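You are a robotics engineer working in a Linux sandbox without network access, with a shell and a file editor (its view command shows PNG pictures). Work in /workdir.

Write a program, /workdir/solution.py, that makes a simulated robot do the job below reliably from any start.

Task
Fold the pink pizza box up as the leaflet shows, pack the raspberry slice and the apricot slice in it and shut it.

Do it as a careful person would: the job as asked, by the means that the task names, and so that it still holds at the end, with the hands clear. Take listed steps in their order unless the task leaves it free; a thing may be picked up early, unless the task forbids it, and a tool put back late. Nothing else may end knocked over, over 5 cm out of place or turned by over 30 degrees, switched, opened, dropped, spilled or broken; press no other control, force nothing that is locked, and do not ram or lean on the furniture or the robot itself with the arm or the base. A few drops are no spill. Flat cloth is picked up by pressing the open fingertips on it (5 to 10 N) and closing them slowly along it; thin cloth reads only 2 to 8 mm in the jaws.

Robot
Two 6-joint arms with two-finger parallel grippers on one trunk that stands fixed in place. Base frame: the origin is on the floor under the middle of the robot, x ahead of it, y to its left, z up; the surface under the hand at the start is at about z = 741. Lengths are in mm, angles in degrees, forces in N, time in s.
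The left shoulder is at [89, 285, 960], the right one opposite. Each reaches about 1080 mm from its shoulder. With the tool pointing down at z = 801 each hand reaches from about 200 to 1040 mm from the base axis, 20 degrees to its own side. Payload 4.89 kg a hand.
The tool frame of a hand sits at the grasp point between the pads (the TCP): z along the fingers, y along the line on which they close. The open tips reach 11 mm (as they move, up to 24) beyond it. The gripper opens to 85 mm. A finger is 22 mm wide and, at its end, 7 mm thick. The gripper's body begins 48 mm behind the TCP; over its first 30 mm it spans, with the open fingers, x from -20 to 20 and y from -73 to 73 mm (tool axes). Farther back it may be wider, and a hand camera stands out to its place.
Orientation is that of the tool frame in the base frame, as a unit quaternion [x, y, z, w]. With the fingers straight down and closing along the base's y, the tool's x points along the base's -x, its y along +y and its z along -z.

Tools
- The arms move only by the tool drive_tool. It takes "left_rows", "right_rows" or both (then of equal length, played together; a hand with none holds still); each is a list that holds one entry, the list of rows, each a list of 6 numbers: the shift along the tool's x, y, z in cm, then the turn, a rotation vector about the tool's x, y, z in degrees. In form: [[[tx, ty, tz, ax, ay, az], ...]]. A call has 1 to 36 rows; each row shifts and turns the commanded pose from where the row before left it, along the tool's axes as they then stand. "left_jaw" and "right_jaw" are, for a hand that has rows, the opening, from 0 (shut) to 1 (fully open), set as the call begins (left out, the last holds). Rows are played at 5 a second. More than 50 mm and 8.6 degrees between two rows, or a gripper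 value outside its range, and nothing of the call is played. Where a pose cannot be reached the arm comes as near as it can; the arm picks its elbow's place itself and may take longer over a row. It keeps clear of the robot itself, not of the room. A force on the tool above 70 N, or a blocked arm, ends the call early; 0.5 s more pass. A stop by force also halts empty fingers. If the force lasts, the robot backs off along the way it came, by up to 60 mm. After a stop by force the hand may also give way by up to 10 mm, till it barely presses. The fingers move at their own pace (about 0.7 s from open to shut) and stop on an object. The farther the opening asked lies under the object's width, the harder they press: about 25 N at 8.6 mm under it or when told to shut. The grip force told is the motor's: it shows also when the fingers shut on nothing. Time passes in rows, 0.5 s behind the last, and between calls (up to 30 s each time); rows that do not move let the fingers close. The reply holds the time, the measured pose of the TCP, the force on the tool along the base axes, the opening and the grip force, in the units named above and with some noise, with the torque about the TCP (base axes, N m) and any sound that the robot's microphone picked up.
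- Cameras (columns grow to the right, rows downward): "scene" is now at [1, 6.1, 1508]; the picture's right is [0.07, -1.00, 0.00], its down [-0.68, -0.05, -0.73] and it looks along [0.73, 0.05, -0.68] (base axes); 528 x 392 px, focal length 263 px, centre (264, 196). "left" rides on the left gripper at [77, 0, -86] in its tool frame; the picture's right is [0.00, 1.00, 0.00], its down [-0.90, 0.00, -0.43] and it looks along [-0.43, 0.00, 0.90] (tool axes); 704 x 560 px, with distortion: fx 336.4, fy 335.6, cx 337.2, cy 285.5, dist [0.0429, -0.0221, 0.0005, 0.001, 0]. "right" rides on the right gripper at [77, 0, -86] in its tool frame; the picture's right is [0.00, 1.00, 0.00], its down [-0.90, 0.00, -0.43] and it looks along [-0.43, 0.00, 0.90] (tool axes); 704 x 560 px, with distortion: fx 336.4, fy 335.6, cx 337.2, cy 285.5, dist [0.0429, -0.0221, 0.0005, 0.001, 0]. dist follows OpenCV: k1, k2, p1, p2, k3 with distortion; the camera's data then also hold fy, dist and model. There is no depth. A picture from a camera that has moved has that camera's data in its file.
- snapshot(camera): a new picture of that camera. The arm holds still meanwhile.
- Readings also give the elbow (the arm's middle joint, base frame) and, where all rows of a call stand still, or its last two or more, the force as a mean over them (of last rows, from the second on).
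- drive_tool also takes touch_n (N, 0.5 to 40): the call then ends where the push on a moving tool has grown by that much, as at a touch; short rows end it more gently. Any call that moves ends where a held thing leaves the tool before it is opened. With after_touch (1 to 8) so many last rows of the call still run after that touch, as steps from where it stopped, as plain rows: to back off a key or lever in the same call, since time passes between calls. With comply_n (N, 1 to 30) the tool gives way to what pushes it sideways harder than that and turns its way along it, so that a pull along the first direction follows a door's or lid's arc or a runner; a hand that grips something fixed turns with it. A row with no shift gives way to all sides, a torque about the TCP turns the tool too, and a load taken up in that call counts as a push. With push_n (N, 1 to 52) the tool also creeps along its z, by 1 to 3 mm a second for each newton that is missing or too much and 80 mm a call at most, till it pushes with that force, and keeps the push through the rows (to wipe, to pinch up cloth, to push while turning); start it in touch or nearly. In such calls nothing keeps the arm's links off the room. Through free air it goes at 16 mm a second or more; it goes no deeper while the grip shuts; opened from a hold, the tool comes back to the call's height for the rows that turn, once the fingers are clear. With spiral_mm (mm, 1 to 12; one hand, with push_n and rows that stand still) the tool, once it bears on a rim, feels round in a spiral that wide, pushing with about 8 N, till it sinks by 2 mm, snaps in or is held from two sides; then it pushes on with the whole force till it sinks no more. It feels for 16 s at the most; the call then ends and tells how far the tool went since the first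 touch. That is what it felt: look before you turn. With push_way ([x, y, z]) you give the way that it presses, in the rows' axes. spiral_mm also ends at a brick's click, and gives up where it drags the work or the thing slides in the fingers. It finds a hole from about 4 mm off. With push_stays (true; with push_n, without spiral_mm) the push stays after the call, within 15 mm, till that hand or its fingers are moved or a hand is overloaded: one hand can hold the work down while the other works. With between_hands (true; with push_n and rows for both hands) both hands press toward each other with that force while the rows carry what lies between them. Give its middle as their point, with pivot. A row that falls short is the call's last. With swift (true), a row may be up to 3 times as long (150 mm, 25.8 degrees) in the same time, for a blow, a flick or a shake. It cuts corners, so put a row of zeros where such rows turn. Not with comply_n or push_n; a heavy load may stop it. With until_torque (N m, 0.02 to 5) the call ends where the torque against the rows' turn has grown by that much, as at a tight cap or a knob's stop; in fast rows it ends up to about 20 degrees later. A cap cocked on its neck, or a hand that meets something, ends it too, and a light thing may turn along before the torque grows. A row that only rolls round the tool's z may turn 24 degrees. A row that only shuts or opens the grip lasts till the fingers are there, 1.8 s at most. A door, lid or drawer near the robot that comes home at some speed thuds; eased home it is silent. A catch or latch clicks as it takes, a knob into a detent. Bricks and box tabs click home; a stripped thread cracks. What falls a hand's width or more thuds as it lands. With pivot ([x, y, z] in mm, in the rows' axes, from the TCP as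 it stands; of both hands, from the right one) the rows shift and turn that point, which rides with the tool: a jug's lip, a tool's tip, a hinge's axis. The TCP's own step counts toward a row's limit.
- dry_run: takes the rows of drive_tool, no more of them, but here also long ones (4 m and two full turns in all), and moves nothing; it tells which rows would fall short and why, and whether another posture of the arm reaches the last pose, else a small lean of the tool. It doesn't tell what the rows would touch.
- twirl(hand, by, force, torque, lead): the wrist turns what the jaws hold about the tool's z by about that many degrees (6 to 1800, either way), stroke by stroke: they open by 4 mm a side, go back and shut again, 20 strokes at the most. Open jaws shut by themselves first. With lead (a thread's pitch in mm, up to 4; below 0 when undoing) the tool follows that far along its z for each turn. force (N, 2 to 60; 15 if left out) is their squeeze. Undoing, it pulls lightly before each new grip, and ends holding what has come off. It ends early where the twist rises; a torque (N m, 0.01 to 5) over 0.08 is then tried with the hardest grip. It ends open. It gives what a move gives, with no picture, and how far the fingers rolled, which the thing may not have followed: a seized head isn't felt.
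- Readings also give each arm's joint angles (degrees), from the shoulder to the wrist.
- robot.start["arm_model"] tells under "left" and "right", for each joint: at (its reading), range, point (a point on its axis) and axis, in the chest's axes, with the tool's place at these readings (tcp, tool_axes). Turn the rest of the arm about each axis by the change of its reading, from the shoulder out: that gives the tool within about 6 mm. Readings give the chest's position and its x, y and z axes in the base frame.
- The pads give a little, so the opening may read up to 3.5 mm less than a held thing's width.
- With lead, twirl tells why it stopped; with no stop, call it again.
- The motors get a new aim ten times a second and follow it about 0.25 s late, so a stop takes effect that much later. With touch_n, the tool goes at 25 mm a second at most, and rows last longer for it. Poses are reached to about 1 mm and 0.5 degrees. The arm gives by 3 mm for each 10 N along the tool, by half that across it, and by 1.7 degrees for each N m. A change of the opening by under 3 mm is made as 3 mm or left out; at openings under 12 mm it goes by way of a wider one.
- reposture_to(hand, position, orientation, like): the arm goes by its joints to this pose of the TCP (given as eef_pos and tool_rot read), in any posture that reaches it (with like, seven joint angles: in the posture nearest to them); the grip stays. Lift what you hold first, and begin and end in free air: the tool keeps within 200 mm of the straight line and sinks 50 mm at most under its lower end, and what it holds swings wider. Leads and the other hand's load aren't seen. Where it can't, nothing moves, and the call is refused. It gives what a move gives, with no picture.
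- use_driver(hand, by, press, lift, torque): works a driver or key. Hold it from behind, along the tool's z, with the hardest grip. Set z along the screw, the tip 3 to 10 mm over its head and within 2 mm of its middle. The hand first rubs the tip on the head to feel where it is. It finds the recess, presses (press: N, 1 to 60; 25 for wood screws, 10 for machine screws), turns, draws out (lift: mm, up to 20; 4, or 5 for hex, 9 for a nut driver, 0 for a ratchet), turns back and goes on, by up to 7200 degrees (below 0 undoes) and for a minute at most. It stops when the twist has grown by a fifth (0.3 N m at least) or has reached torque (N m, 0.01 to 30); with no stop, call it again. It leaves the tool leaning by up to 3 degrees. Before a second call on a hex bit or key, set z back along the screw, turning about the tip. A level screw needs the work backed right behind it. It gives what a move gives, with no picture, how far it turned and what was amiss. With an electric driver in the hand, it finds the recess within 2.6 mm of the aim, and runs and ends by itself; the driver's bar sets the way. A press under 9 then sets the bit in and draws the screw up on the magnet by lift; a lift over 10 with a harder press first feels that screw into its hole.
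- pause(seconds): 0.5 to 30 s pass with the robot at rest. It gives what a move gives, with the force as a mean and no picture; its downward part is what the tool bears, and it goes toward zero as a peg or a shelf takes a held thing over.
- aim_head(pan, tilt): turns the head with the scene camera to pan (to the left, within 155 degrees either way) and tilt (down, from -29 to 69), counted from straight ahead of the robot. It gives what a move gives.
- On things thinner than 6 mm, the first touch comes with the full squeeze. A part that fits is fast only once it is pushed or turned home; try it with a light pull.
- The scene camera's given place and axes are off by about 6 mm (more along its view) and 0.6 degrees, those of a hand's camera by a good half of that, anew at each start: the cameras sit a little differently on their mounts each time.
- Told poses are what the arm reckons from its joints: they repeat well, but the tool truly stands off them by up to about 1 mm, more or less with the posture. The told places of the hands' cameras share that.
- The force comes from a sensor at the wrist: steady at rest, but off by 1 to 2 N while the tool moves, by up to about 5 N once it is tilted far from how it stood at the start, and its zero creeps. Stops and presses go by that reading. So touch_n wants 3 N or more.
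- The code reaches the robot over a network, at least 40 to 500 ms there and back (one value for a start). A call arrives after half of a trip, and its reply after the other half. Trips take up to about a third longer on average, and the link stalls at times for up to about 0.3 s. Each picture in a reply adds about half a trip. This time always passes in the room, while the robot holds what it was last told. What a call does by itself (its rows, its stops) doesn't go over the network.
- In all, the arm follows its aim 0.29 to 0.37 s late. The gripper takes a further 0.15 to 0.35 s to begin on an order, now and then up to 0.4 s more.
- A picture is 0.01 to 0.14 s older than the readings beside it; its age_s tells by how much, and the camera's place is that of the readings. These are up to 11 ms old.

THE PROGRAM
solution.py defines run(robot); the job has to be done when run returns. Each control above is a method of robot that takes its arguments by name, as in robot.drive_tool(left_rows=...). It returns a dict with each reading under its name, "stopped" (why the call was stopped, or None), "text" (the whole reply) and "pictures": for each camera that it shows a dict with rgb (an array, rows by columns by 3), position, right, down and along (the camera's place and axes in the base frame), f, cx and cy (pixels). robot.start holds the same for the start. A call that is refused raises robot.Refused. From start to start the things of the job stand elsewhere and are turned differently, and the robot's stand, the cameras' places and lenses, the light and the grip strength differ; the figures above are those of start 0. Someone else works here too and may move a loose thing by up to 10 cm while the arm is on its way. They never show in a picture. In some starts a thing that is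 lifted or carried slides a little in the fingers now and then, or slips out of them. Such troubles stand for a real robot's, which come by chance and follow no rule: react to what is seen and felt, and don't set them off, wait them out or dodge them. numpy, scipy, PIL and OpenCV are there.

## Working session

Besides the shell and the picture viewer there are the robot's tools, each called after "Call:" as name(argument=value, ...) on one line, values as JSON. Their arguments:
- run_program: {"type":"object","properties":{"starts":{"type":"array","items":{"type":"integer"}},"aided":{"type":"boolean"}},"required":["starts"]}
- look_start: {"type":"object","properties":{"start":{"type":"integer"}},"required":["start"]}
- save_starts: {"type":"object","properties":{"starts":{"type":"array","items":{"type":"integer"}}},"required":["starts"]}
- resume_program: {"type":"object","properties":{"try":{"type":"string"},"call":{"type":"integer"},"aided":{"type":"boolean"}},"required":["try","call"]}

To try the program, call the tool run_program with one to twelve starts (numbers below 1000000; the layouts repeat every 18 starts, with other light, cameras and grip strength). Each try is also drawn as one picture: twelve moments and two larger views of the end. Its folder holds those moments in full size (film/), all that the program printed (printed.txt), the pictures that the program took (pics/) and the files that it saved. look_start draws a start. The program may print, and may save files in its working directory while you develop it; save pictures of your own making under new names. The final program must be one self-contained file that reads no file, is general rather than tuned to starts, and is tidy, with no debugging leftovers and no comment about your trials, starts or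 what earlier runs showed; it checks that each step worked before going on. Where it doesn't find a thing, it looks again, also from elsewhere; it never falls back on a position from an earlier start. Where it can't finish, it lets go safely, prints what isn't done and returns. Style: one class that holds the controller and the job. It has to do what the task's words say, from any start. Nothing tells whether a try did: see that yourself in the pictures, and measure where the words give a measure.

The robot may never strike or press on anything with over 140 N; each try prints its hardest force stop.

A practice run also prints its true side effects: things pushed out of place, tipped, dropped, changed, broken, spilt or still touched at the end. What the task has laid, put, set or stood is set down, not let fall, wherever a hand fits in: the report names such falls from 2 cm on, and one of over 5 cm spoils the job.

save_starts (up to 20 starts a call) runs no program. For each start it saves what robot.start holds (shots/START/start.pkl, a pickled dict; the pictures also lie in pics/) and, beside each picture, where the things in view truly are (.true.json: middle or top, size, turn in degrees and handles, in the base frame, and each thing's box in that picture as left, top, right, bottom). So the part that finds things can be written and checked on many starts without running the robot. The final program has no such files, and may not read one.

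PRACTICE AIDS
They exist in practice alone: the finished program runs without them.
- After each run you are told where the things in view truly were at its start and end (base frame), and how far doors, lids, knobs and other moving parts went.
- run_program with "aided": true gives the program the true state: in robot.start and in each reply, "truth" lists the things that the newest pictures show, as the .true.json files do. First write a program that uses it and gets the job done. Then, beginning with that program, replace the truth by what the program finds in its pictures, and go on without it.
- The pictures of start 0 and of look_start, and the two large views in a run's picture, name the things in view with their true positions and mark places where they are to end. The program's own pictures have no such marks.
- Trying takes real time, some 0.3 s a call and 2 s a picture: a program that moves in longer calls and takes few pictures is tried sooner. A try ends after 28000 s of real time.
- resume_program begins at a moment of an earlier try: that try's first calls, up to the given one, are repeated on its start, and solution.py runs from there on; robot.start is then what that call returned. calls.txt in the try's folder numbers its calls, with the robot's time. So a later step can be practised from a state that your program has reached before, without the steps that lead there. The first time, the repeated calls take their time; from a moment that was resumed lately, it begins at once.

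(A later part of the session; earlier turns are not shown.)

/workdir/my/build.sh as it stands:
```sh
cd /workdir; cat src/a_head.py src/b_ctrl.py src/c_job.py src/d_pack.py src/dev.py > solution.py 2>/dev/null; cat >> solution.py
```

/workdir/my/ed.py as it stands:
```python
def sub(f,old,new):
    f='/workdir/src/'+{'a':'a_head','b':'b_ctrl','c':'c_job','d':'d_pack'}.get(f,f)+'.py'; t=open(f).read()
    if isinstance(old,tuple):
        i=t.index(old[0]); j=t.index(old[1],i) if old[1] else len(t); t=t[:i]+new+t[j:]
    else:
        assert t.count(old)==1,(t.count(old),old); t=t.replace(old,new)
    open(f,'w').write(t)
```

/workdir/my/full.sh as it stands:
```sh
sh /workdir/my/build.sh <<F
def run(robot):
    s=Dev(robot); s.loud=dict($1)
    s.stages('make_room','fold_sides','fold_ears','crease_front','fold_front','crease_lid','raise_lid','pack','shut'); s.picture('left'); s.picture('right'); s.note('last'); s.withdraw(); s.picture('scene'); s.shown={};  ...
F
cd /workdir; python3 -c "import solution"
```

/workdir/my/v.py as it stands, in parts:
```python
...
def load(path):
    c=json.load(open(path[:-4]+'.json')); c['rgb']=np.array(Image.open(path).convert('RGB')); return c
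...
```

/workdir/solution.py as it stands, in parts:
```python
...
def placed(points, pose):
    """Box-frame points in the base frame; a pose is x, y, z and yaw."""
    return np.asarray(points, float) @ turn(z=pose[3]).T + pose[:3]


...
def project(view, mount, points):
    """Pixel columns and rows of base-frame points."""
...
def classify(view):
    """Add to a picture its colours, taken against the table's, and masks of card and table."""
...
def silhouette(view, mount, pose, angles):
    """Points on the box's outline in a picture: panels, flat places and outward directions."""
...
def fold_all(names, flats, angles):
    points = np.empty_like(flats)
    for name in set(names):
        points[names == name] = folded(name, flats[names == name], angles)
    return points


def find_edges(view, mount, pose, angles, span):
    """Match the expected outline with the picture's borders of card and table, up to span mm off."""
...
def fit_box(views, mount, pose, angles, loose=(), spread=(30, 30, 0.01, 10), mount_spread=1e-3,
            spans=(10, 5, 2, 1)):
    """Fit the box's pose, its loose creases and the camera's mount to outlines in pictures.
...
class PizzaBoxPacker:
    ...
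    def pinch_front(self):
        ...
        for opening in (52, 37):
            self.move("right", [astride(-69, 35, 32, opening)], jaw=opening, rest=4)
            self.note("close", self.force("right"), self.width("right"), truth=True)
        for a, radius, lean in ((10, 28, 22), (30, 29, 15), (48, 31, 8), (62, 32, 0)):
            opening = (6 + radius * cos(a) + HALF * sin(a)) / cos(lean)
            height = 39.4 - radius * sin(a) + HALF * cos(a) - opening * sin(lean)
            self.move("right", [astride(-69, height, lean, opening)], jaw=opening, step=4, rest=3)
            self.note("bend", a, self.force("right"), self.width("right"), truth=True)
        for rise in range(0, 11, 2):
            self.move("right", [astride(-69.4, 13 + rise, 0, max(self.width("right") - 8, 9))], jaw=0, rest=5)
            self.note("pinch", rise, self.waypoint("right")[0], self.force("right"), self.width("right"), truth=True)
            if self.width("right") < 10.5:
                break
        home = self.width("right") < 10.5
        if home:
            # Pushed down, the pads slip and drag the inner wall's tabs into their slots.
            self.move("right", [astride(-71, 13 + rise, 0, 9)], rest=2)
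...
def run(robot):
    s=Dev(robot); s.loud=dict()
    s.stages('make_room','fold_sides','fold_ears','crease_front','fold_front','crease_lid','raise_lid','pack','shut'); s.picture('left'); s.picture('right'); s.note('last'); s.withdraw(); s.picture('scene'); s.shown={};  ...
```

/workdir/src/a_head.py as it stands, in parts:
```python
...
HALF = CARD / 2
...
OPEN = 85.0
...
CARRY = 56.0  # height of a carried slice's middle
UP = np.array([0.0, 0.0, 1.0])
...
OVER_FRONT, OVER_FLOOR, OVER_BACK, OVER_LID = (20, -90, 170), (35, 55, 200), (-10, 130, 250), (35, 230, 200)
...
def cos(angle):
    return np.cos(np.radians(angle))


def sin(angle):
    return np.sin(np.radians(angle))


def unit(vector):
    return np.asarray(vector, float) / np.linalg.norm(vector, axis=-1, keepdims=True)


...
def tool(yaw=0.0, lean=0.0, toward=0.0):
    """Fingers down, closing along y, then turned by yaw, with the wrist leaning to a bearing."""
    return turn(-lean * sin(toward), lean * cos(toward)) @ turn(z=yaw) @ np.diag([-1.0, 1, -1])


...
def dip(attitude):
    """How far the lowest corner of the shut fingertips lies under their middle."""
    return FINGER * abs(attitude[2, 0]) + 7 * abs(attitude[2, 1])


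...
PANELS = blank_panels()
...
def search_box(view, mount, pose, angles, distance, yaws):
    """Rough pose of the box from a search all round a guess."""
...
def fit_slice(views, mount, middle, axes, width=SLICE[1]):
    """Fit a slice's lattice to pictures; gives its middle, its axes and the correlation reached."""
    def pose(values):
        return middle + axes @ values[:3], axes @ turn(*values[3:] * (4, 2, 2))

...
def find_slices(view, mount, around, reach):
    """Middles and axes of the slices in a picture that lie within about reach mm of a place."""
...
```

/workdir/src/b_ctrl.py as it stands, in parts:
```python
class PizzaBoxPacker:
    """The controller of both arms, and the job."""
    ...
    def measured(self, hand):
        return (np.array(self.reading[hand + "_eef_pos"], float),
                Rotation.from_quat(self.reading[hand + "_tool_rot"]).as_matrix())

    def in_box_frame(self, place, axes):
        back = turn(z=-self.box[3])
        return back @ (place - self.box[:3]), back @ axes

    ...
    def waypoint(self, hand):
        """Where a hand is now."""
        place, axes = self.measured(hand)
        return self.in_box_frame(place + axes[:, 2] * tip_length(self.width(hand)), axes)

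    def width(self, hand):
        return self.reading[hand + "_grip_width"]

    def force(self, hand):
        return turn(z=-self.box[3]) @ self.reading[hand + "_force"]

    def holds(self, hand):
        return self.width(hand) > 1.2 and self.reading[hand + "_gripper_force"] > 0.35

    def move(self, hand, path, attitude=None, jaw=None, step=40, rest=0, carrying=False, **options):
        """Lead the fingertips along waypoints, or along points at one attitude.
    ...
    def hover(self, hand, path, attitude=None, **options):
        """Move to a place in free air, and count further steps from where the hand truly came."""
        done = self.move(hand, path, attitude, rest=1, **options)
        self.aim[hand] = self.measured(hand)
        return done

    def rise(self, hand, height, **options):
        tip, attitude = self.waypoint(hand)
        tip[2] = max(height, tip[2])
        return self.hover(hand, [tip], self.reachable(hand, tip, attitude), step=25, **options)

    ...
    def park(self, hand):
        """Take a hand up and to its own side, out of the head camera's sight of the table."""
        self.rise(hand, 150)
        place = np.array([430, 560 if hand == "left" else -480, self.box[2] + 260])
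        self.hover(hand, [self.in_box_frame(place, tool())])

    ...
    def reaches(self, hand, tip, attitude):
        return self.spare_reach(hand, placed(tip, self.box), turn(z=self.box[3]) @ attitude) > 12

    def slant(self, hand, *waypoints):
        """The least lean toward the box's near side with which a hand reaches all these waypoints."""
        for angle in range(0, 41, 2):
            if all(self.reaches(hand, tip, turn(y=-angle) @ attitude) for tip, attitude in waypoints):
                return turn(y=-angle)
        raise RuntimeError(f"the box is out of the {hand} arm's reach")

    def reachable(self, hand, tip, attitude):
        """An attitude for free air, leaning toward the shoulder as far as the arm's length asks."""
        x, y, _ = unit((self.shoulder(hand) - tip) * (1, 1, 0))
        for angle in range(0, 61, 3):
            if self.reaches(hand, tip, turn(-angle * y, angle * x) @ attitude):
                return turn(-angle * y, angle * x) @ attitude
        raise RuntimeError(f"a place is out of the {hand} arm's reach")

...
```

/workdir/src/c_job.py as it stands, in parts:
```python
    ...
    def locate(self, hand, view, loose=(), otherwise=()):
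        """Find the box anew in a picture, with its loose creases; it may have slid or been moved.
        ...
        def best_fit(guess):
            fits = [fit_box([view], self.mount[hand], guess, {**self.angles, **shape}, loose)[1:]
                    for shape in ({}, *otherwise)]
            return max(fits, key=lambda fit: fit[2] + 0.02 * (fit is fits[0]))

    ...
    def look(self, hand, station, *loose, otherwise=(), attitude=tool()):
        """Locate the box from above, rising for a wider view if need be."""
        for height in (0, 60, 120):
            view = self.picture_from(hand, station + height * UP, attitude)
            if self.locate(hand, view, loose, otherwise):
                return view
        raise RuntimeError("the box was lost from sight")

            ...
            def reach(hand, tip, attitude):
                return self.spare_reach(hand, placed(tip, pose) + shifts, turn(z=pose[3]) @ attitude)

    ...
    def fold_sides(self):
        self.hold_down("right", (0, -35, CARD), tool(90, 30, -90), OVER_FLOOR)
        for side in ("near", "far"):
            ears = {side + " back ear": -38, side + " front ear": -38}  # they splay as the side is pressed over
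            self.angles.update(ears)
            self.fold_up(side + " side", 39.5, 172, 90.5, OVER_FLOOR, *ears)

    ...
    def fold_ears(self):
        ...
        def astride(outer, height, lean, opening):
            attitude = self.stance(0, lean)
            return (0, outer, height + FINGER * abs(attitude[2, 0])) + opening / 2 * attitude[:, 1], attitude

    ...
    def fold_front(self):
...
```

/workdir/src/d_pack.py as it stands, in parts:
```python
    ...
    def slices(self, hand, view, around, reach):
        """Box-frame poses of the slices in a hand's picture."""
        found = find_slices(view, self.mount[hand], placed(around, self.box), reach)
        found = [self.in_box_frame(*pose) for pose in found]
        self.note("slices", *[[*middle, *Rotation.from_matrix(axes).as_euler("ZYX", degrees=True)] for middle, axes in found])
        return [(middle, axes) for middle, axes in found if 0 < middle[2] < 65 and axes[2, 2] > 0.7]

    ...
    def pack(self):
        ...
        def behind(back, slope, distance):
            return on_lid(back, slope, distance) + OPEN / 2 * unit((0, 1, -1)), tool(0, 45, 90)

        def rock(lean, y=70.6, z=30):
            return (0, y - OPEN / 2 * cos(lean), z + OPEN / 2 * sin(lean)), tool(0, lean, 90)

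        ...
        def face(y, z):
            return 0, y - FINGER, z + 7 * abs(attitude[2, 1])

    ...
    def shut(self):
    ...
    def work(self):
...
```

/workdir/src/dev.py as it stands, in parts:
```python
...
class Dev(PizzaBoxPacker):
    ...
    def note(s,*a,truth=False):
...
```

View /tmp/s.png

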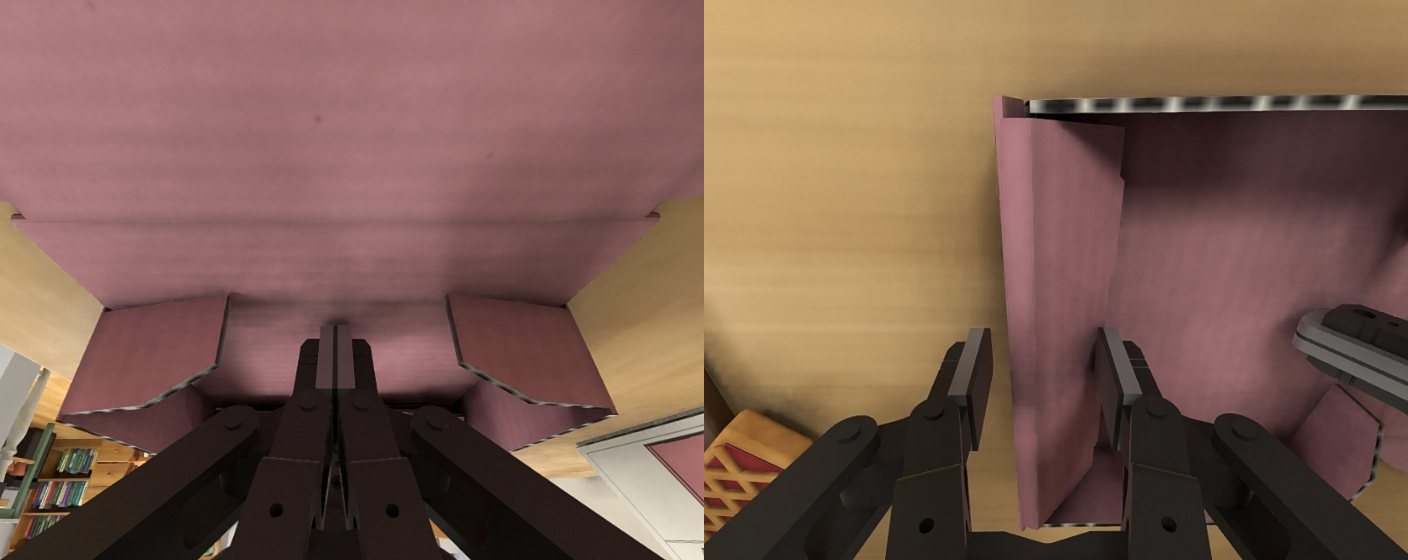

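```bash
cd /workdir; cat my/resume.py; cd my; cat > e.py <<'E'
from ed import sub
sub('c','self.force("right"), self.width("right"), truth=True)\n            if self.width("right") < 10.5','self.force("right"), self.width("right"), self.reading["right_gripper_force"], self.force("left")[2], self.waypoint("left")[0][2], truth=True)\n            if self.width("right") < 10.5')
E
python3 e.py; cd ..; python3 my/resume.py 042_start30 fold_front
```

```text
import os,sys,pickle,subprocess,re
V=os.environ.get("V",True)
run,stages=sys.argv[1],sys.argv[2:]
f=f'/workdir/runs/{run}/state_{stages[0]}.pkl'; b=open(f,'rb').read(); c=pickle.loads(b)['clock']
if stages[0]=='end': stages=stages[1:]
n=[l.split()[0] for l in open(f'/workdir/runs/{run}/calls.txt') if re.match(r'\d+ [\d.]+ s',l) and abs(float(l.split()[1])-c)<.06]
print('call',n)
subprocess.run(['sh','/workdir/my/build.sh'],input=f"def run(robot):\n    s=Dev(robot); s.verbose={V!r}; s.restore({b!r})\n    s.stages(*{stages!r})\n",text=True)
call ['150']
```

```bash
cd /workdir; sed -i 's/for rise in range(0, 11, 2):/for rise in range(0, 21, 2):/' solution.py; grep -n "for rise" solution.py
```

```text
884:        for rise in range(0, 21, 2):
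```

Call:
resume_program(try="042_start30", call=150, aided=true)

```text
start 30: the program ran to its end; ended at 396 s after 54 calls; force stops 0; side effects: none; picture: runs/043_start30/film.png
truly, at the start (base frame, mm): pink pizza box middle [803.0, 207.0, 744.0], turned 11.0 degrees; raspberry slice middle [852.0, 20.0, 763.0], turned 144.0 degrees; pink pizza box inside top [803.0, 209.0, 745.0], turned 11.0 degrees; apricot slice middle [867.0, -117.0, 763.0], turned 14.0 degrees; pink pizza box left back ear middle [687.0, 274.0, 744.0], turned to 0.0 degrees (shut 90.0, open 0.0); pink pizza box left lid wing middle [680.0, 361.0, 744.0], turned to 0.0 degrees (shut 90.0, open 0.0); pink pizza box left side middle [704.0, 188.0, 744.0], turned to 0.0 degrees (shut 90.0, open 0.0); pink pizza box left front ear middle [722.0, 100.0, 744.0], turned to -0.0 degrees (shut 90.0, open 0.0); pink pizza box lid middle [770.0, 376.0, 744.0], turned to 0.0 degrees (shut 90.0, open 0.0); pink pizza box back wall middle [786.0, 294.0, 744.0], turned to -0.0 degrees (shut 90.0, open 0.0); pastry board middle [859.0, -73.0, 748.0], turned -79.0 degrees; pink pizza box lid flap middle [755.0, 454.0, 744.0], turned to 0.0 degrees (shut 90.0, open 0.0); pink pizza box inner wall middle [829.0, 76.0, 744.0], turned to 0.0 degrees (shut 90.0, open 0.0)
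truly, at the end (base frame, mm): pink pizza box middle [730.0, 224.0, 744.0], turned 10.0 degrees; raspberry slice middle [852.0, 20.0, 763.0], turned 144.0 degrees; pink pizza box inside top [729.0, 225.0, 745.0], turned 10.0 degrees; apricot slice middle [867.0, -117.0, 763.0], turned 14.0 degrees; pink pizza box left back ear middle [659.0, 283.0, 763.0], turned to 77.5 degrees (shut 90.0, open 0.0); pink pizza box right back ear middle [776.0, 303.0, 763.0], turned to 78.0 degrees (shut 90.0, open 0.0); pink pizza box back wall middle [714.0, 311.0, 744.0], turned to -0.0 degrees (shut 90.0, open 0.0); pink pizza box left side middle [650.0, 210.0, 763.0], turned to 90.7 degrees (shut 90.0, open 0.0); pink pizza box right side middle [810.0, 238.0, 763.0], turned to 90.6 degrees (shut 90.0, open 0.0); pink pizza box wall top middle [741.0, 158.0, 783.0], turned to 82.1 degrees (shut 90.0, open 0.0); pink pizza box inner wall middle [740.0, 162.0, 765.0], turned to 96.8 degrees (shut 90.0, open 0.0); pink pizza box front wall middle [741.0, 155.0, 763.0], turned to 89.3 degrees (shut 90.0, open 0.0); pink pizza box lid middle [700.0, 393.0, 744.0], turned to -0.0 degrees (shut 90.0, open 0.0); pink pizza box left front ear middle [685.0, 149.0, 763.0], turned to 89.5 degrees (shut 90.0, open 0.0); pink pizza box right front ear middle [797.0, 168.0, 763.0], turned to 89.5 degrees (shut 90.0, open 0.0); pink pizza box left lid wing middle [609.0, 380.0, 744.0], turned to 0.0 degrees (shut 90.0, open 0.0)
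truly, parts that move: pink pizza box left back ear turns from 90 (shut) to 0 (open) degrees: 0 at the start, -78.9 to 148.1 on the way, 77.5 at the end; pink pizza box left lid wing turns from 90 (shut) to 0 (open) degrees: 0 at the start, 0 to 0 on the way, 0 at the end; pink pizza box left side turns from 90 (shut) to 0 (open) degrees: 0 at the start, 0 to 160.9 on the way, 90.7 at the end; pink pizza box left front ear turns from 90 (shut) to 0 (open) degrees: -0 at the start, -78.9 to 167.2 on the way, 89.5 at the end; pink pizza box lid turns from 90 (shut) to 0 (open) degrees: 0 at the start, 0 to 0 on the way, -0 at the end; pink pizza box back wall turns from 90 (shut) to 0 (open) degrees: -0 at the start, -0.3 to 0.5 on the way, -0 at the end; pink pizza box lid flap turns from 90 (shut) to 0 (open) degrees: 0 at the start, 0 to 0 on the way, -0 at the end; pink pizza box inner wall turns from 90 (shut) to 0 (open) degrees: 0 at the start, 0 to 109 on the way, 96.8 at the end
```

```bash
cd /workdir; cut -c1-200 runs/043_start30/log.txt
```

```text
== fold_front 317.0
324.3 v1 look right 0.99 [-0.2 0.58 0.23] [22.3 90.1 92.4] | nS=89.8 fS=90.9 nB=77.6 fB=78 nF=87.5 fF=86.5 front=22.8
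329.8 v2 look right 0.98 [0.22 -0.3 -0.1] [22.8 90.4 92.3]  
329.8  hold left [-0.2 0.71 -0.5] [-3.7 0.35 44.2]  
337.6  stand front [-1 -1.6 -0.4] | nF=89.2 fF=89.3 front=85.8 top=6.9 inner=5.7
342.9  roll [-0.1 3.5 4.2] | nF=92.4 fF=92.3 front=90.7 top=98.4 inner=53.7
345.6  rolled | nF=88.3 fF=87.4 front=50.8 top=52.2 inner=25.3
355.7  close [0.9 -1.8 -2.1] 52.8 | nF=90 fF=90 front=90.6
357.6  close [1.1 -1.9 -1.6] 37.2  
359.9  bend 10 [1.5 -1.8 1.4] 37.2 | top=71.2 inner=30
361.9  EVENT right stopped in row 5 ( False True  
362.8  bend 30 [2 -2.4 2] 33.1 | top=84.9 inner=35.1
364.9  EVENT right stopped in row 5 ( False True  
365.8  bend 48 [0.52 -2.2 3.4] 28.3 | top=96.5 inner=39.5
368.5  bend 62 [-0.3 -5.5 5.1] 21.1 | inner=56.5
369.9  EVENT right stopped in row 1 ( False True  
371.6  pinch 0 [0.15 -61.3 13.2] [-0.8 1.1 0.2] 18.8 19.7 43.8 7.7 | front=88.6 top=85.9 inner=75.9
373.7  pinch 2 [0.24 -62.5 13.5] [2 0.55 -2.7] 16.3 19.4 44.6 7.8 | top=78.6 inner=87.7
375.8  pinch 4 [0.01 -65.4 14.6] [0.83 -3.9 -4.7] 9.2 20.1 43.9 7.9 | front=90 top=71.2 inner=109
377.3  centred [-0 -65.3 14.5] [0.08 1 -6] 9.6  
380.2  seat [0.31 -65.3 12.2] [-6 -3 25.5] 9.6 2 | top=80.5 inner=100.1
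384  opened | inner=98.2
390.5  press [-4.3 -0.2 14.6] False | top=82 inner=96.9
393.8 v3 look right 0.99 [1.1 0.27 0.08] []  
== end 395.9
```

```bash
cd /workdir; for s in 23 24; do sed -n '/== pack/,/== shut/p' runs/042_start$s/log.txt | cut -c1-170; done; grep -B3 -A3 "look .* 0.57" runs/042_start27/log.txt | cut -c1-170
```

```text
== pack 588.9
597.2 v45 look right 0.98 [0.5 -0.3 -0.2] []  
597.2  slices  
600  slices [83.8 -246.2 18.1 97.2 0.19 -3.7] [68.6 -388.1 18 4.5 0.29 0.59]  
600  choice right 10  
608.6  close 0.93 [-1.9 -1.2 3.6] [81.9 -247.4 21.8] [97.1 1.7 -0.7]  
612.6  down [0.17 -0.3 -0.3]  
618.6  grip 32.7 33.1 0.4 [-0.2 -0.6 -0.8]  
623  grip 32 31.3 1.9 [-0.1 -0.7 -0.2]  
626.8  EVENT right stopped in row 9 ( True False  
626.8  LOST right stopped in row 9 (right hand): the held thing left the tool; the commanded pose is now the measured one False
632.5 v49 look right 0.99 [0.15 0.21 0.02] []  
632.5  slices  
635.3  slices [68.3 -388.2 17.7 4.6 0.14 0.64] [46.2 -192.6 18.7 52.6 9 -0.3]  
635.3  choice right 10  
642.5  close 0.93 [1.2 1.1 -4.1] [47.4 -191.5 14.5] [52.5 7.5 -0.5]  
646.4  down [-0.3 -0.3 -0.9]  
652.9  grip 32.7 32.9 1 [-0.5 -0.5 -0.7]  
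657 v53 look right 0.96 [0.84 0.24 0.15] [] | OFF=[-1 -0.1 0.5]
657  held 0.9 [-1.4 -120 57] [-0.4 -0.5 0.65] 0.5  
662.4  put [-0.1 -0.8 -1.4] 0.5  
667.8 v54 look right 0.99 [-0.9 -0.4 -0.2] []  
667.8  slices [1.5 27.9 10.5 0.64 1.8 -1.8]  
670.7  slices [68.3 -388.2 18.2 4.5 0.31 0.61]  
670.7  choice right 0  
677.5  close 0.92 [-1.1 1.2 3] [67.2 -386.9 21.2] [4.7 1.8 0.19]  
681.5  down [-0.3 -0.4 0.1]  
687.4  grip 32.7 33.1 0.3 [-0.2 -0.3 -0.9]  
691.2  grip 32 31.3 1.7 [-0 -0.4 -0.4]  
696.6 v58 look right 1 [0.99 -0 0.03] []  
696.6  held 0.93 [1.2 -119.7 55] [-0.1 -1 -0.3] 2.1  
701.3  EVENT right stopped in row 8 ( True True  
702.3  put [-0.6 -1.2 0.4] 1.5  
707.8 v59 look right 0.99 [-0.9 -0.1 0.01] []  
707.8  slices [3.2 -25.8 9.1 -0.1 1 -0.2] [1.5 28 10.4 0.58 1.7 -1.5]  
== shut 707.8
== pack 629.9
639.2 v45 look right 0.99 [-0.5 -1 0.07] []  
639.2  slices  
642.3  slices [27.1 -271.8 19.5 138.3 -1.9 -3.1] [65.4 -417.1 16.8 4.7 -0.1 -0.6]  
642.3  choice right 10  
650.4  close 0.94 [-0.2 0.19 1.6] [26.9 -271.6 21.1] [-42.2 1.4 -0.2]  
654.6  down [0.72 1.1 0.1]  
661.1  grip 32.7 32.9 0.9 [1.1 -0.2 -0.2]  
665.5 v49 look right 0.98 [-0.3 0.1 0.27] []  
665.5  held 0.92 [-0.9 -119.5 56.6] [-0.1 -0.1 0.57] 1.5  
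671.4  put [0.64 -0.5 0.8] 0.7  
677.4 v50 look right 0.99 [0.58 -0.1 -0.3] []  
677.4  slices [0.72 26.9 10.7 -179.3 -1.7 1.2]  
680.6  slices [65 -417.2 16.9 4.6 -0.1 -0.7]  
680.6  choice right 0  
688.3  close 0.43  
696.3 v54 look right 0.98 [-0.1 -0.1 -0] []  
696.3  slices [0.81 26.9 10.3 -179.3 -1.6 1.3]  
699.4  slices [80.3 -346.1 21.7 4.4 2.3 -1.1]  
699.4  choice right 0  
706.9  close 0.9 [0.44 -0 -0.7] [80.7 -346.2 21] [5.1 1.7 -0]  
711.4  down [0.71 -0 0.7]  
717.7  grip 32.7 32.9 1.2 [-0.3 -0.2 0.6]  
723.1 v58 look right 0.98 [-0 0.17 0.16] []  
723.1  held 0.94 [-1 -119.8 57.5] [0.33 -0.4 0.97] 1  
728.4  put [0.19 0.12 0.5] 1.7  
734.4 v59 look right 0.99 [-0.2 -0.1 -0.1] []  
734.4  slices [0.82 27 10.6 -179.3 -1.6 1.2] [1.3 -25.3 9.8 -179.7 -1.5 0.39]  
== shut 734.4
717.6  close 0.92 [-0 1.4 1.9] [14.5 -429.9 20.2] [-10.7 1.2 -0.1]  
722.3  down [0.76 0.52 0]  
729  grip 32.7 33.2 0.9 [0.77 0.62 0.7]  
735.2 v53 look right 0.57 [-0.6 5.3 -0.3] []  
737.9 v54 look right 0.97 [0.27 -0.5 -0.1] []  
740.9  held 0.94 [-0.1 -118.5 56.6] [-0.1 -0.2 0.53] 1  
745.8  put [0.05 0.5 -0.2] 0.9  
```

```bash
cd /workdir; cat > my/ov.py <<'E'
import sys,pickle
sys.path.insert(0,'/workdir')
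from solution import *
ims=[]
for f in sys.argv[2:]:
    d=pickle.load(open(f,'rb')); v=classify(d['view']); im=np.ascontiguousarray(v['rgb'][...,::-1],np.uint8).copy()
    _,p,an,s=fit_box([v],d['mount'],d['box'],d['angles']); print(f,s,(p-d['box']).round(1),v.get('age_s'),{k:round(a) for k,a in an.items()})
    n,fl,no=silhouette(v,d['mount'],d['box'],an)
    for q in project(v,d['mount'],placed(fold_all(n,fl,an),d['box'])): cv2.circle(im,tuple(int(x) for x in q),1,(255,0,0),-1)
    (n,fl,fo,ac),c=find_edges(v,d['mount'],p,an,1)
    for q in fo: cv2.circle(im,tuple(int(x) for x in q),1,(0,255,0),-1)
    print(len(fo),c); ims.append(im)
cv2.imwrite(sys.argv[1],np.hstack(ims))
E
python3 my/ov.py /tmp/s.png runs/042_start27/v053_right.pkl runs/042_start24/v058_right.pkl
```

```text
runs/042_start27/v053_right.pkl 0.5681818181818182 [-0.6  5.3  0.  -0.3] 0.109 {'floor': 0, 'front': 90, 'top': 85, 'inner': 94, 'back': 40, 'lid': 13, 'flap': 45, 'near side': 90, 'near back ear': 78, 'near front ear': 90, 'near wing': 91, 'far side': 90, 'far back ear': 78, 'far front ear': 90, 'far wing': 92}
27 45
runs/042_start24/v058_right.pkl 0.9761904761904762 [-0.   0.2  0.   0.2] 0.024 {'floor': 0, 'front': 90, 'top': 85, 'inner': 94, 'back': 41, 'lid': 12, 'flap': 46, 'near side': 90, 'near back ear': 78, 'near front ear': 90, 'near wing': 91, 'far side': 90, 'far back ear': 78, 'far front ear': 90, 'far wing': 94}
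40 41
```

View /tmp/s.png

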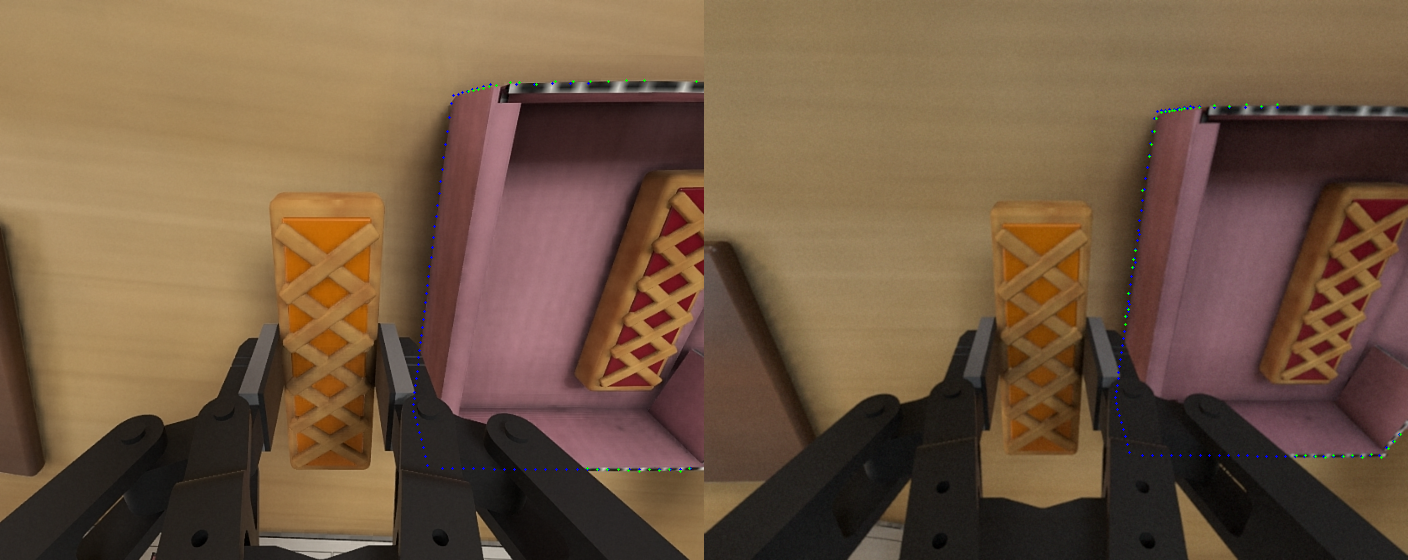

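```bash
cd /workdir/my; cat > e.py <<'E'
from ed import sub
sub('a','SIDES = (','OTHER = {"left": "right", "right": "left"}\nSIDES = (')
sub('b','''        self.angles = dict.fromkeys(PANELS, 0.0)
''','''        self.angles = dict.fromkeys(PANELS, 0.0)
        self.pins = {}
''')
sub('b',('            if "left the tool" not in why:','            played = '),'''            self.note("EVENT", hand, why[:60], carrying, self.holds(hand))
            if "left the tool" in why:  # also told of card that merely gives way between the fingers
                if carrying and not self.holds(hand):
                    return False
            elif OTHER[hand] + " hand" in why and OTHER[hand] in self.pins:  # a jolt has ended its push
                self.press(OTHER[hand], *self.pins.pop(OTHER[hand]))
            else:
                raise RuntimeError(f"the {hand} arm was held up ({why})")
''')
sub('b',('    def hold_down(','    def park('),'''    def press(self, hand, point, attitude, force):
        """Bear down on a point and stay so; a little toward the robot, as a loaded arm creeps outward."""
        way = attitude.T @ unit([-0.17, 0, -1])
        self.move(hand, [point + 0.5 * UP], attitude, rest=3,
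                  push_n=force, push_way=way.tolist(), push_stays=True)

    def hold_down(self, hand, point, attitude, station, *loose, force=42, above=70):
        """Pin the box to the table with shut fingertips, watched by the other hand from a station."""
        over = np.array([*point[:2], above])
        attitude = self.slant(hand, (point, attitude), (over + 30 * UP, attitude)) @ attitude
        point = point + dip(attitude) * UP
        for _ in range(3):
            self.hover(hand, [over + 30 * UP, over], attitude, jaw=0)
            self.look(OTHER[hand], station, *loose)
            self.hover(hand, [over, point + 6 * UP], attitude)
            free = self.force(hand)
            self.press(hand, point, attitude, force)
            self.look(OTHER[hand], station, *loose)
            off = self.waypoint(hand)[0] - point
            self.note("hold", hand, off, self.force(hand) - free)
            if (self.force(hand) - free)[2] > force / 2 and (abs(off) < (15, 8, 5)).all():
                self.pins[hand] = point, attitude, force
                return
            self.let_go(hand, above)
        raise RuntimeError("the box could not be held down")

    def unpin(self, hand):
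        """Make a pressing hand ready to leave; the first 25 mm of its rise only take its push off."""
        self.pins.pop(hand, None)
        self.aim[hand] = self.measured(hand)

    def let_go(self, hand, height=70):
        self.unpin(hand)
        self.rise(hand, height + 25)

''')
sub('d','''        self.aim["right"] = self.measured("right")
''','''        self.unpin("right")
''')
sub('d','''                self.aim[hand] = self.measured(hand)
''','''                self.unpin(hand)
''')
sub('c','for rise in range(0, 11, 2):','for rise in range(0, 19, 2):')
sub('c','astride(-71, rise - 7, 0, 9)','astride(-71, min(rise - 7, 1), 0, 9)')
sub('c','''            self.move("right", [self.waypoint("right")], step=5)
''','''            self.move("right", [self.waypoint("right")], step=5)
        else:
            self.move("right", [astride(-71, 18, 0, self.width("right"))], step=5)
''')
sub('c','33 + dip(attitude)','30 + dip(attitude)')
sub('d',('        if not self.locate(hand, view):','        self.note("held"'),'''        (middle, axes), (tip, attitude) = self.in_box_frame(*pose), self.waypoint(hand)
''')
sub('d','''        grip = self.slant(hand, (before''','''        known = self.box
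        if not self.locate(hand, view) or abs(self.box - known).max() > 2.5:
            self.look("left", OVER_BACK)
            if hand == "right":
                self.park("left")
        grip = self.slant(hand, (before''')
E
python3 e.py; cd ..; sed -n '/def put/,/def pack/p' src/d_pack.py
```

```text
    def put(self, hand, place, grip):
        """Carry the held slice low over the front wall and set it down on the box's floor."""
        level = (FINGER * abs(grip[2, 0]) - 5.5) * UP
        before = np.array([0, -120, CARRY])
        if not self.hover(hand, [before + level], grip, step=20, carrying=True):
            return
        view = self.picture(hand)
        *pose, match = fit_slice([view], self.mount[hand], placed(before, self.box), turn(z=self.box[3]),
                                 self.width(hand))
        (middle, axes), (tip, attitude) = self.in_box_frame(*pose), self.waypoint(hand)
        self.note("held", match, middle, Rotation.from_matrix(axes).as_euler("ZYX", degrees=True), self.reading[hand + "_gripper_force"])
        if match > 0.7 and (np.linalg.norm(middle - before) > 4 or axes[0, 0] < cos(4)):
            level, grip = (tip - middle) @ axes, axes.T @ attitude
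        known = self.box
        if not self.locate(hand, view) or abs(self.box - known).max() > 2.5:
            self.look("left", OVER_BACK)
            if hand == "right":
                self.park("left")
        grip = self.slant(hand, (before + level, grip), ((*place[:2], CARRY) + level, grip)) @ grip
        if self.hover(hand, [before + level, (*place[:2], CARRY) + level], grip, step=20, carrying=True):
            self.move(hand, [place + level], grip, step=8, rest=2, carrying=True)
            self.note("put", self.force(hand), self.reading[hand + "_gripper_force"])

    def pack(self):
```

```bash
cd /workdir; cat > my/final.py <<'E'
import re,sys
a,b,c,d=(open(f'/workdir/src/{n}.py').read().strip('\n') for n in('a_head','b_ctrl','c_job','d_pack'))
t=a+'\n\n\n'+b+'\n\n'+c+'\n\n'+d+'\n\n\ndef run(robot):\n    PizzaBoxPacker(robot).work()\n'
t=''.join(l for l in t.splitlines(True) if not re.match(r'\s*(self\.note\(|self\.plan = |moved = )',l))
open(sys.argv[1],'w').write(t); compile(t,'s','exec')
for i,l in enumerate(t.split('\n'),1):
    if len(l)>110: print(i,len(l),l)
print(t.count('\n'),'lines')
E
python3 my/final.py /tmp/final.py; python3 -m pyflakes /tmp/final.py; python3 -m pycodestyle --max-line-length=110 /tmp/final.py | head -3
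```

```text
420 112             rows = [np.append(shift / 10, swing).tolist() for shift, swing in map(difference, poses, poses[1:])]
601 111             other = best_fit(search_box(view, self.mount[hand], self.box, self.angles, 120, range(-30, 31, 5)))
650 115             left = np.min([reach("left", (138, 25, 0), tool()), reach("left", (126, 190, 0), tool()), ear], axis=0)
710 115             self.hover("left", [beside + 70 * UP] * 4 + [beside + 12 * UP, beside + 5 * UP], attitude, jaw=opening)
735 117             foot + way * (length * cos(a) + HALF * sin(a) - 1) + UP * max(1.5, length * sin(a) - min(13, length / 4))
763 112             ears = {side + " back ear": -38, side + " front ear": -38}  # they splay as the side is pressed over
770 115         attitude = self.slant(hand, (signs * (128, 82, 65), attitude), (signs * (20, 60, 65), attitude)) @ attitude
821 114         held = self.holds("left") and self.move("left", arc, step=6, rest=2, carrying=True) and self.holds("left")
942 118         ramp = [(0, 78.5 + 169 * cos(a) - (28 + a / 5) * sin(30), max(9, 169 * sin(a) - (28 + a / 5) * cos(30) - 5.5))
966 113             found = [pose for pose in self.slices("right", view, (x, y, 20), 230) if abs(pose[0][:2]).max() > 75]
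990 127         self.hover(hand, [(*middle[:2], self.waypoint(hand)[0][2])], self.reachable(hand, middle + 200 * UP, attitude), jaw=44)
995 112             *pose, match = max((fit_slice(views, self.mount[hand], pose[0] + 18 * step * pose[1][:, 0], pose[1])
1010 113                 return self.move(hand, [(*tip[:2], CARRY + tip[2] - found[2])], attitude, step=10, carrying=True)
1039 114             inside = [pose for pose in self.slices("right", view, places[0], 100) if abs(pose[0][:2]).max() <= 75]
1070 112         self.hold_down("right", (0, -76, 38.3), tool(90, 15, -90), OVER_BACK, "back", "lid", force=22, above=90)
1071 126         self.hover("left", [((0, 300, 230), tool(0, 30, 90)), ((0, 290, 90), tool(0, 45, 90)), behind(35, 40, 115)], jaw=OPEN)
1084 114         self.move("right", [face(-80, 58), face(-70, 53), face(-63, 49), face(-54, 47)], attitude, step=4, rest=2)
1099 114                 {"back": back, "lid": lid, "flap": 55} for back, lid in ((86, 80), (83, 68), (68, 56), (51, 47))])
1140 lines
python3.13: No module named pyflakes
python3.13: No module named pycodestyle
```

```bash
cd /workdir/my; cat > e.py <<'E'
from ed import sub
sub('b','''tolist() for shift, swing in map(''','''tolist()
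                    for shift, swing in map(''')
sub('b','''            why = self.reading["stopped"] or "out of reach" * ("out of reach" in self.reading["text"])
''','''            why = "out of reach" if "out of reach" in self.reading["text"] else self.reading["stopped"]
''')
sub('c','''            other = best_fit(search_box(view, self.mount[hand], self.box, self.angles, 120, range(-30, 31, 5)))
''','''            rough = search_box(view, self.mount[hand], self.box, self.angles, 120, range(-30, 31, 5))
            other = best_fit(rough)
''')
sub('c','''            left = np.min([reach("left", (138, 25, 0), tool()), reach("left", (126, 190, 0), tool()), ear], axis=0)
''','''            side, wing = (reach("left", tip, tool()) for tip in ((138, 25, 0), (126, 190, 0)))
            left = np.min([side, wing, ear], axis=0)
''')
sub('c','''beside + 5 * UP], attitude, jaw=opening)''','''beside + 5 * UP], attitude,
                       jaw=opening)''')
sub('c',('        self.move(hand, [beside + 1.5 * UP] + [','        self.note("stand"'),'''        arc = [foot + way * (length * cos(a) + HALF * sin(a) - 1)
               + UP * max(1.5, length * sin(a) - min(13, length / 4)) for a in [*range(15, 90, 10), 90]]
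        self.move(hand, [beside + 1.5 * UP] + arc, attitude, step=15, rest=2)
''')
sub('c','''    def fold_sides(self):
''','''    def fold_sides(self):
        """Stand both sides up; their ears splay outward as they are pressed over."""
''')
sub('c','''  # they splay as the side is pressed over''','')
sub('c','''        attitude = self.slant(hand, (signs * (128, 82, 65), attitude), (signs * (20, 60, 65), attitude)) @ attitude
''','''        ends = [(signs * tip, attitude) for tip in ((128, 82, 65), (20, 60, 65))]
        attitude = self.slant(hand, *ends) @ attitude
''')
sub('c','''    def fold_ears(self):
''','''    def fold_ears(self):
        """Turn the back ears in with the left hand, the front ones with the right where it reaches."""
''')
sub('c','''held = self.holds("left") and self.move("left", arc, step=6, rest=2, carrying=True) and self.holds("left")''','''held = self.holds("left") and self.move("left", arc, step=6, rest=2, carrying=True)''')
sub('c','return arc if held else None','return arc if held and self.holds("left") else None')
sub('c','''        ramp = [(0, 78.5 + 169 * cos(a) - (28 + a / 5) * sin(30), max(9, 169 * sin(a) - (28 + a / 5) * cos(30) - 5.5))
                for a in range(15, 46, 5)]''','''        # The slanting fingers wedge in under the lifted lid and then push it past upright.
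        ramp = [(0, 78.5 + 169 * cos(a) - (28 + a / 5) * sin(30),
                 max(9, 169 * sin(a) - (28 + a / 5) * cos(30) - 5.5)) for a in range(15, 46, 5)]''')
sub('c','''    def fold_front(self):
''','''    def fold_front(self):
        """Fold the front wall double over the ears and press its tabs home."""
''')
sub('d','''            found = [pose for pose in self.slices("right", view, (x, y, 20), 230) if abs(pose[0][:2]).max() > 75]
''','''            found = self.slices(view, (x, y, 20), 230, inside=False)
''')
sub('d','''            inside = [pose for pose in self.slices("right", view, places[0], 100) if abs(pose[0][:2]).max() <= 75]

            def lies_at(pose, place):
                return (abs(pose[0] - place) < (16, 8, 10)).all() and abs(pose[1][0, 0]) > cos(8)

''','''            inside = self.slices(view, places[0], 100, inside=True)
''')
sub('d','''    def pack(self):
''','''    def pack(self):
        """Move slices till one is seen lying at each of two places in the box."""
        def lies_at(pose, place):
            return (abs(pose[0] - place) < (16, 8, 10)).all() and abs(pose[1][0, 0]) > cos(8)

''')
sub('d',('    def slices(self','        found = [self.in_box'),'''    def slices(self, view, around, reach, inside):
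        """Box-frame poses of the slices, inside or outside the box, in a picture of the right camera."""
        found = find_slices(view, self.mount["right"], placed(around, self.box), reach)
''')
sub('d','''for middle, axes in found if 0 < middle[2] < 65 and axes[2, 2] > 0.7]''','''for middle, axes in found
                if 0 < middle[2] < 65 and axes[2, 2] > 0.7 and (abs(middle[:2]).max() <= 75) == inside]''')
sub('d','''        self.hover(hand, [(*middle[:2], self.waypoint(hand)[0][2])], self.reachable(hand, middle + 200 * UP, attitude), jaw=44)
''','''        self.hover(hand, [(*middle[:2], self.waypoint(hand)[0][2])],
                   self.reachable(hand, middle + 200 * UP, attitude), jaw=44)
''')
sub('d',('            *pose, match = max((fit_slice','            if match < 0.72'),'''            fits = [fit_slice(views, self.mount[hand], pose[0] + 18 * step * pose[1][:, 0], pose[1])
                    for step in range(-2, 3)]
            *pose, match = max(fits, key=lambda fit: fit[2])
''')
sub('d','''                return self.move(hand, [(*tip[:2], CARRY + tip[2] - found[2])], attitude, step=10, carrying=True)''','''                return self.move(hand, [tip + (CARRY - found[2]) * UP], attitude, step=10, carrying=True)''')
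sub('d','''"back", "lid", force=22, above=90)
        self.hover("left", [((0, 300, 230), tool(0, 30, 90)), ((0, 290, 90), tool(0, 45, 90)), behind(35, 40, 115)], jaw=OPEN)''','''"back", "lid",
                       force=22, above=90)
        self.hover("left", [((0, 300, 230), tool(0, 30, 90)), ((0, 290, 90), tool(0, 45, 90)),
                            behind(35, 40, 115)], jaw=OPEN)''')
sub('d','''        self.move("right", [face(-80, 58), face(-70, 53), face(-63, 49), face(-54, 47)], attitude, step=4, rest=2)''','''        tuck = [face(-80, 58), face(-70, 53), face(-63, 49), face(-54, 47)]
        self.move("right", tuck, attitude, step=4, rest=2)''')
sub('d','''    def shut(self):
''','''    def shut(self):
        ajar = [{"back": back, "lid": lid, "flap": 55}
                for back, lid in ((86, 80), (83, 68), (68, 56), (51, 47))]
''')
sub('d',(', otherwise=[\n','            if self.angles["lid"] > 86'),', otherwise=ajar)\n')
sub('d','''        def behind(back, slope, distance):
''','''        def behind(back, slope, distance):  # the open hand's front finger on the lid's outer face
''')
sub('d','''        def rock(lean, y=70.6, z=30):
''','''        def rock(lean, y=70.6, z=30):  # its rear finger behind the back wall, the front one on the lid
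''')
sub('d','''        def face(y, z):
''','''        def face(y, z):  # the shut fingers' leading edge
''')
E
python3 e.py; cd ..; python3 my/final.py /tmp/final.py; sh my/full.sh ""
```

```text
1156 lines
```

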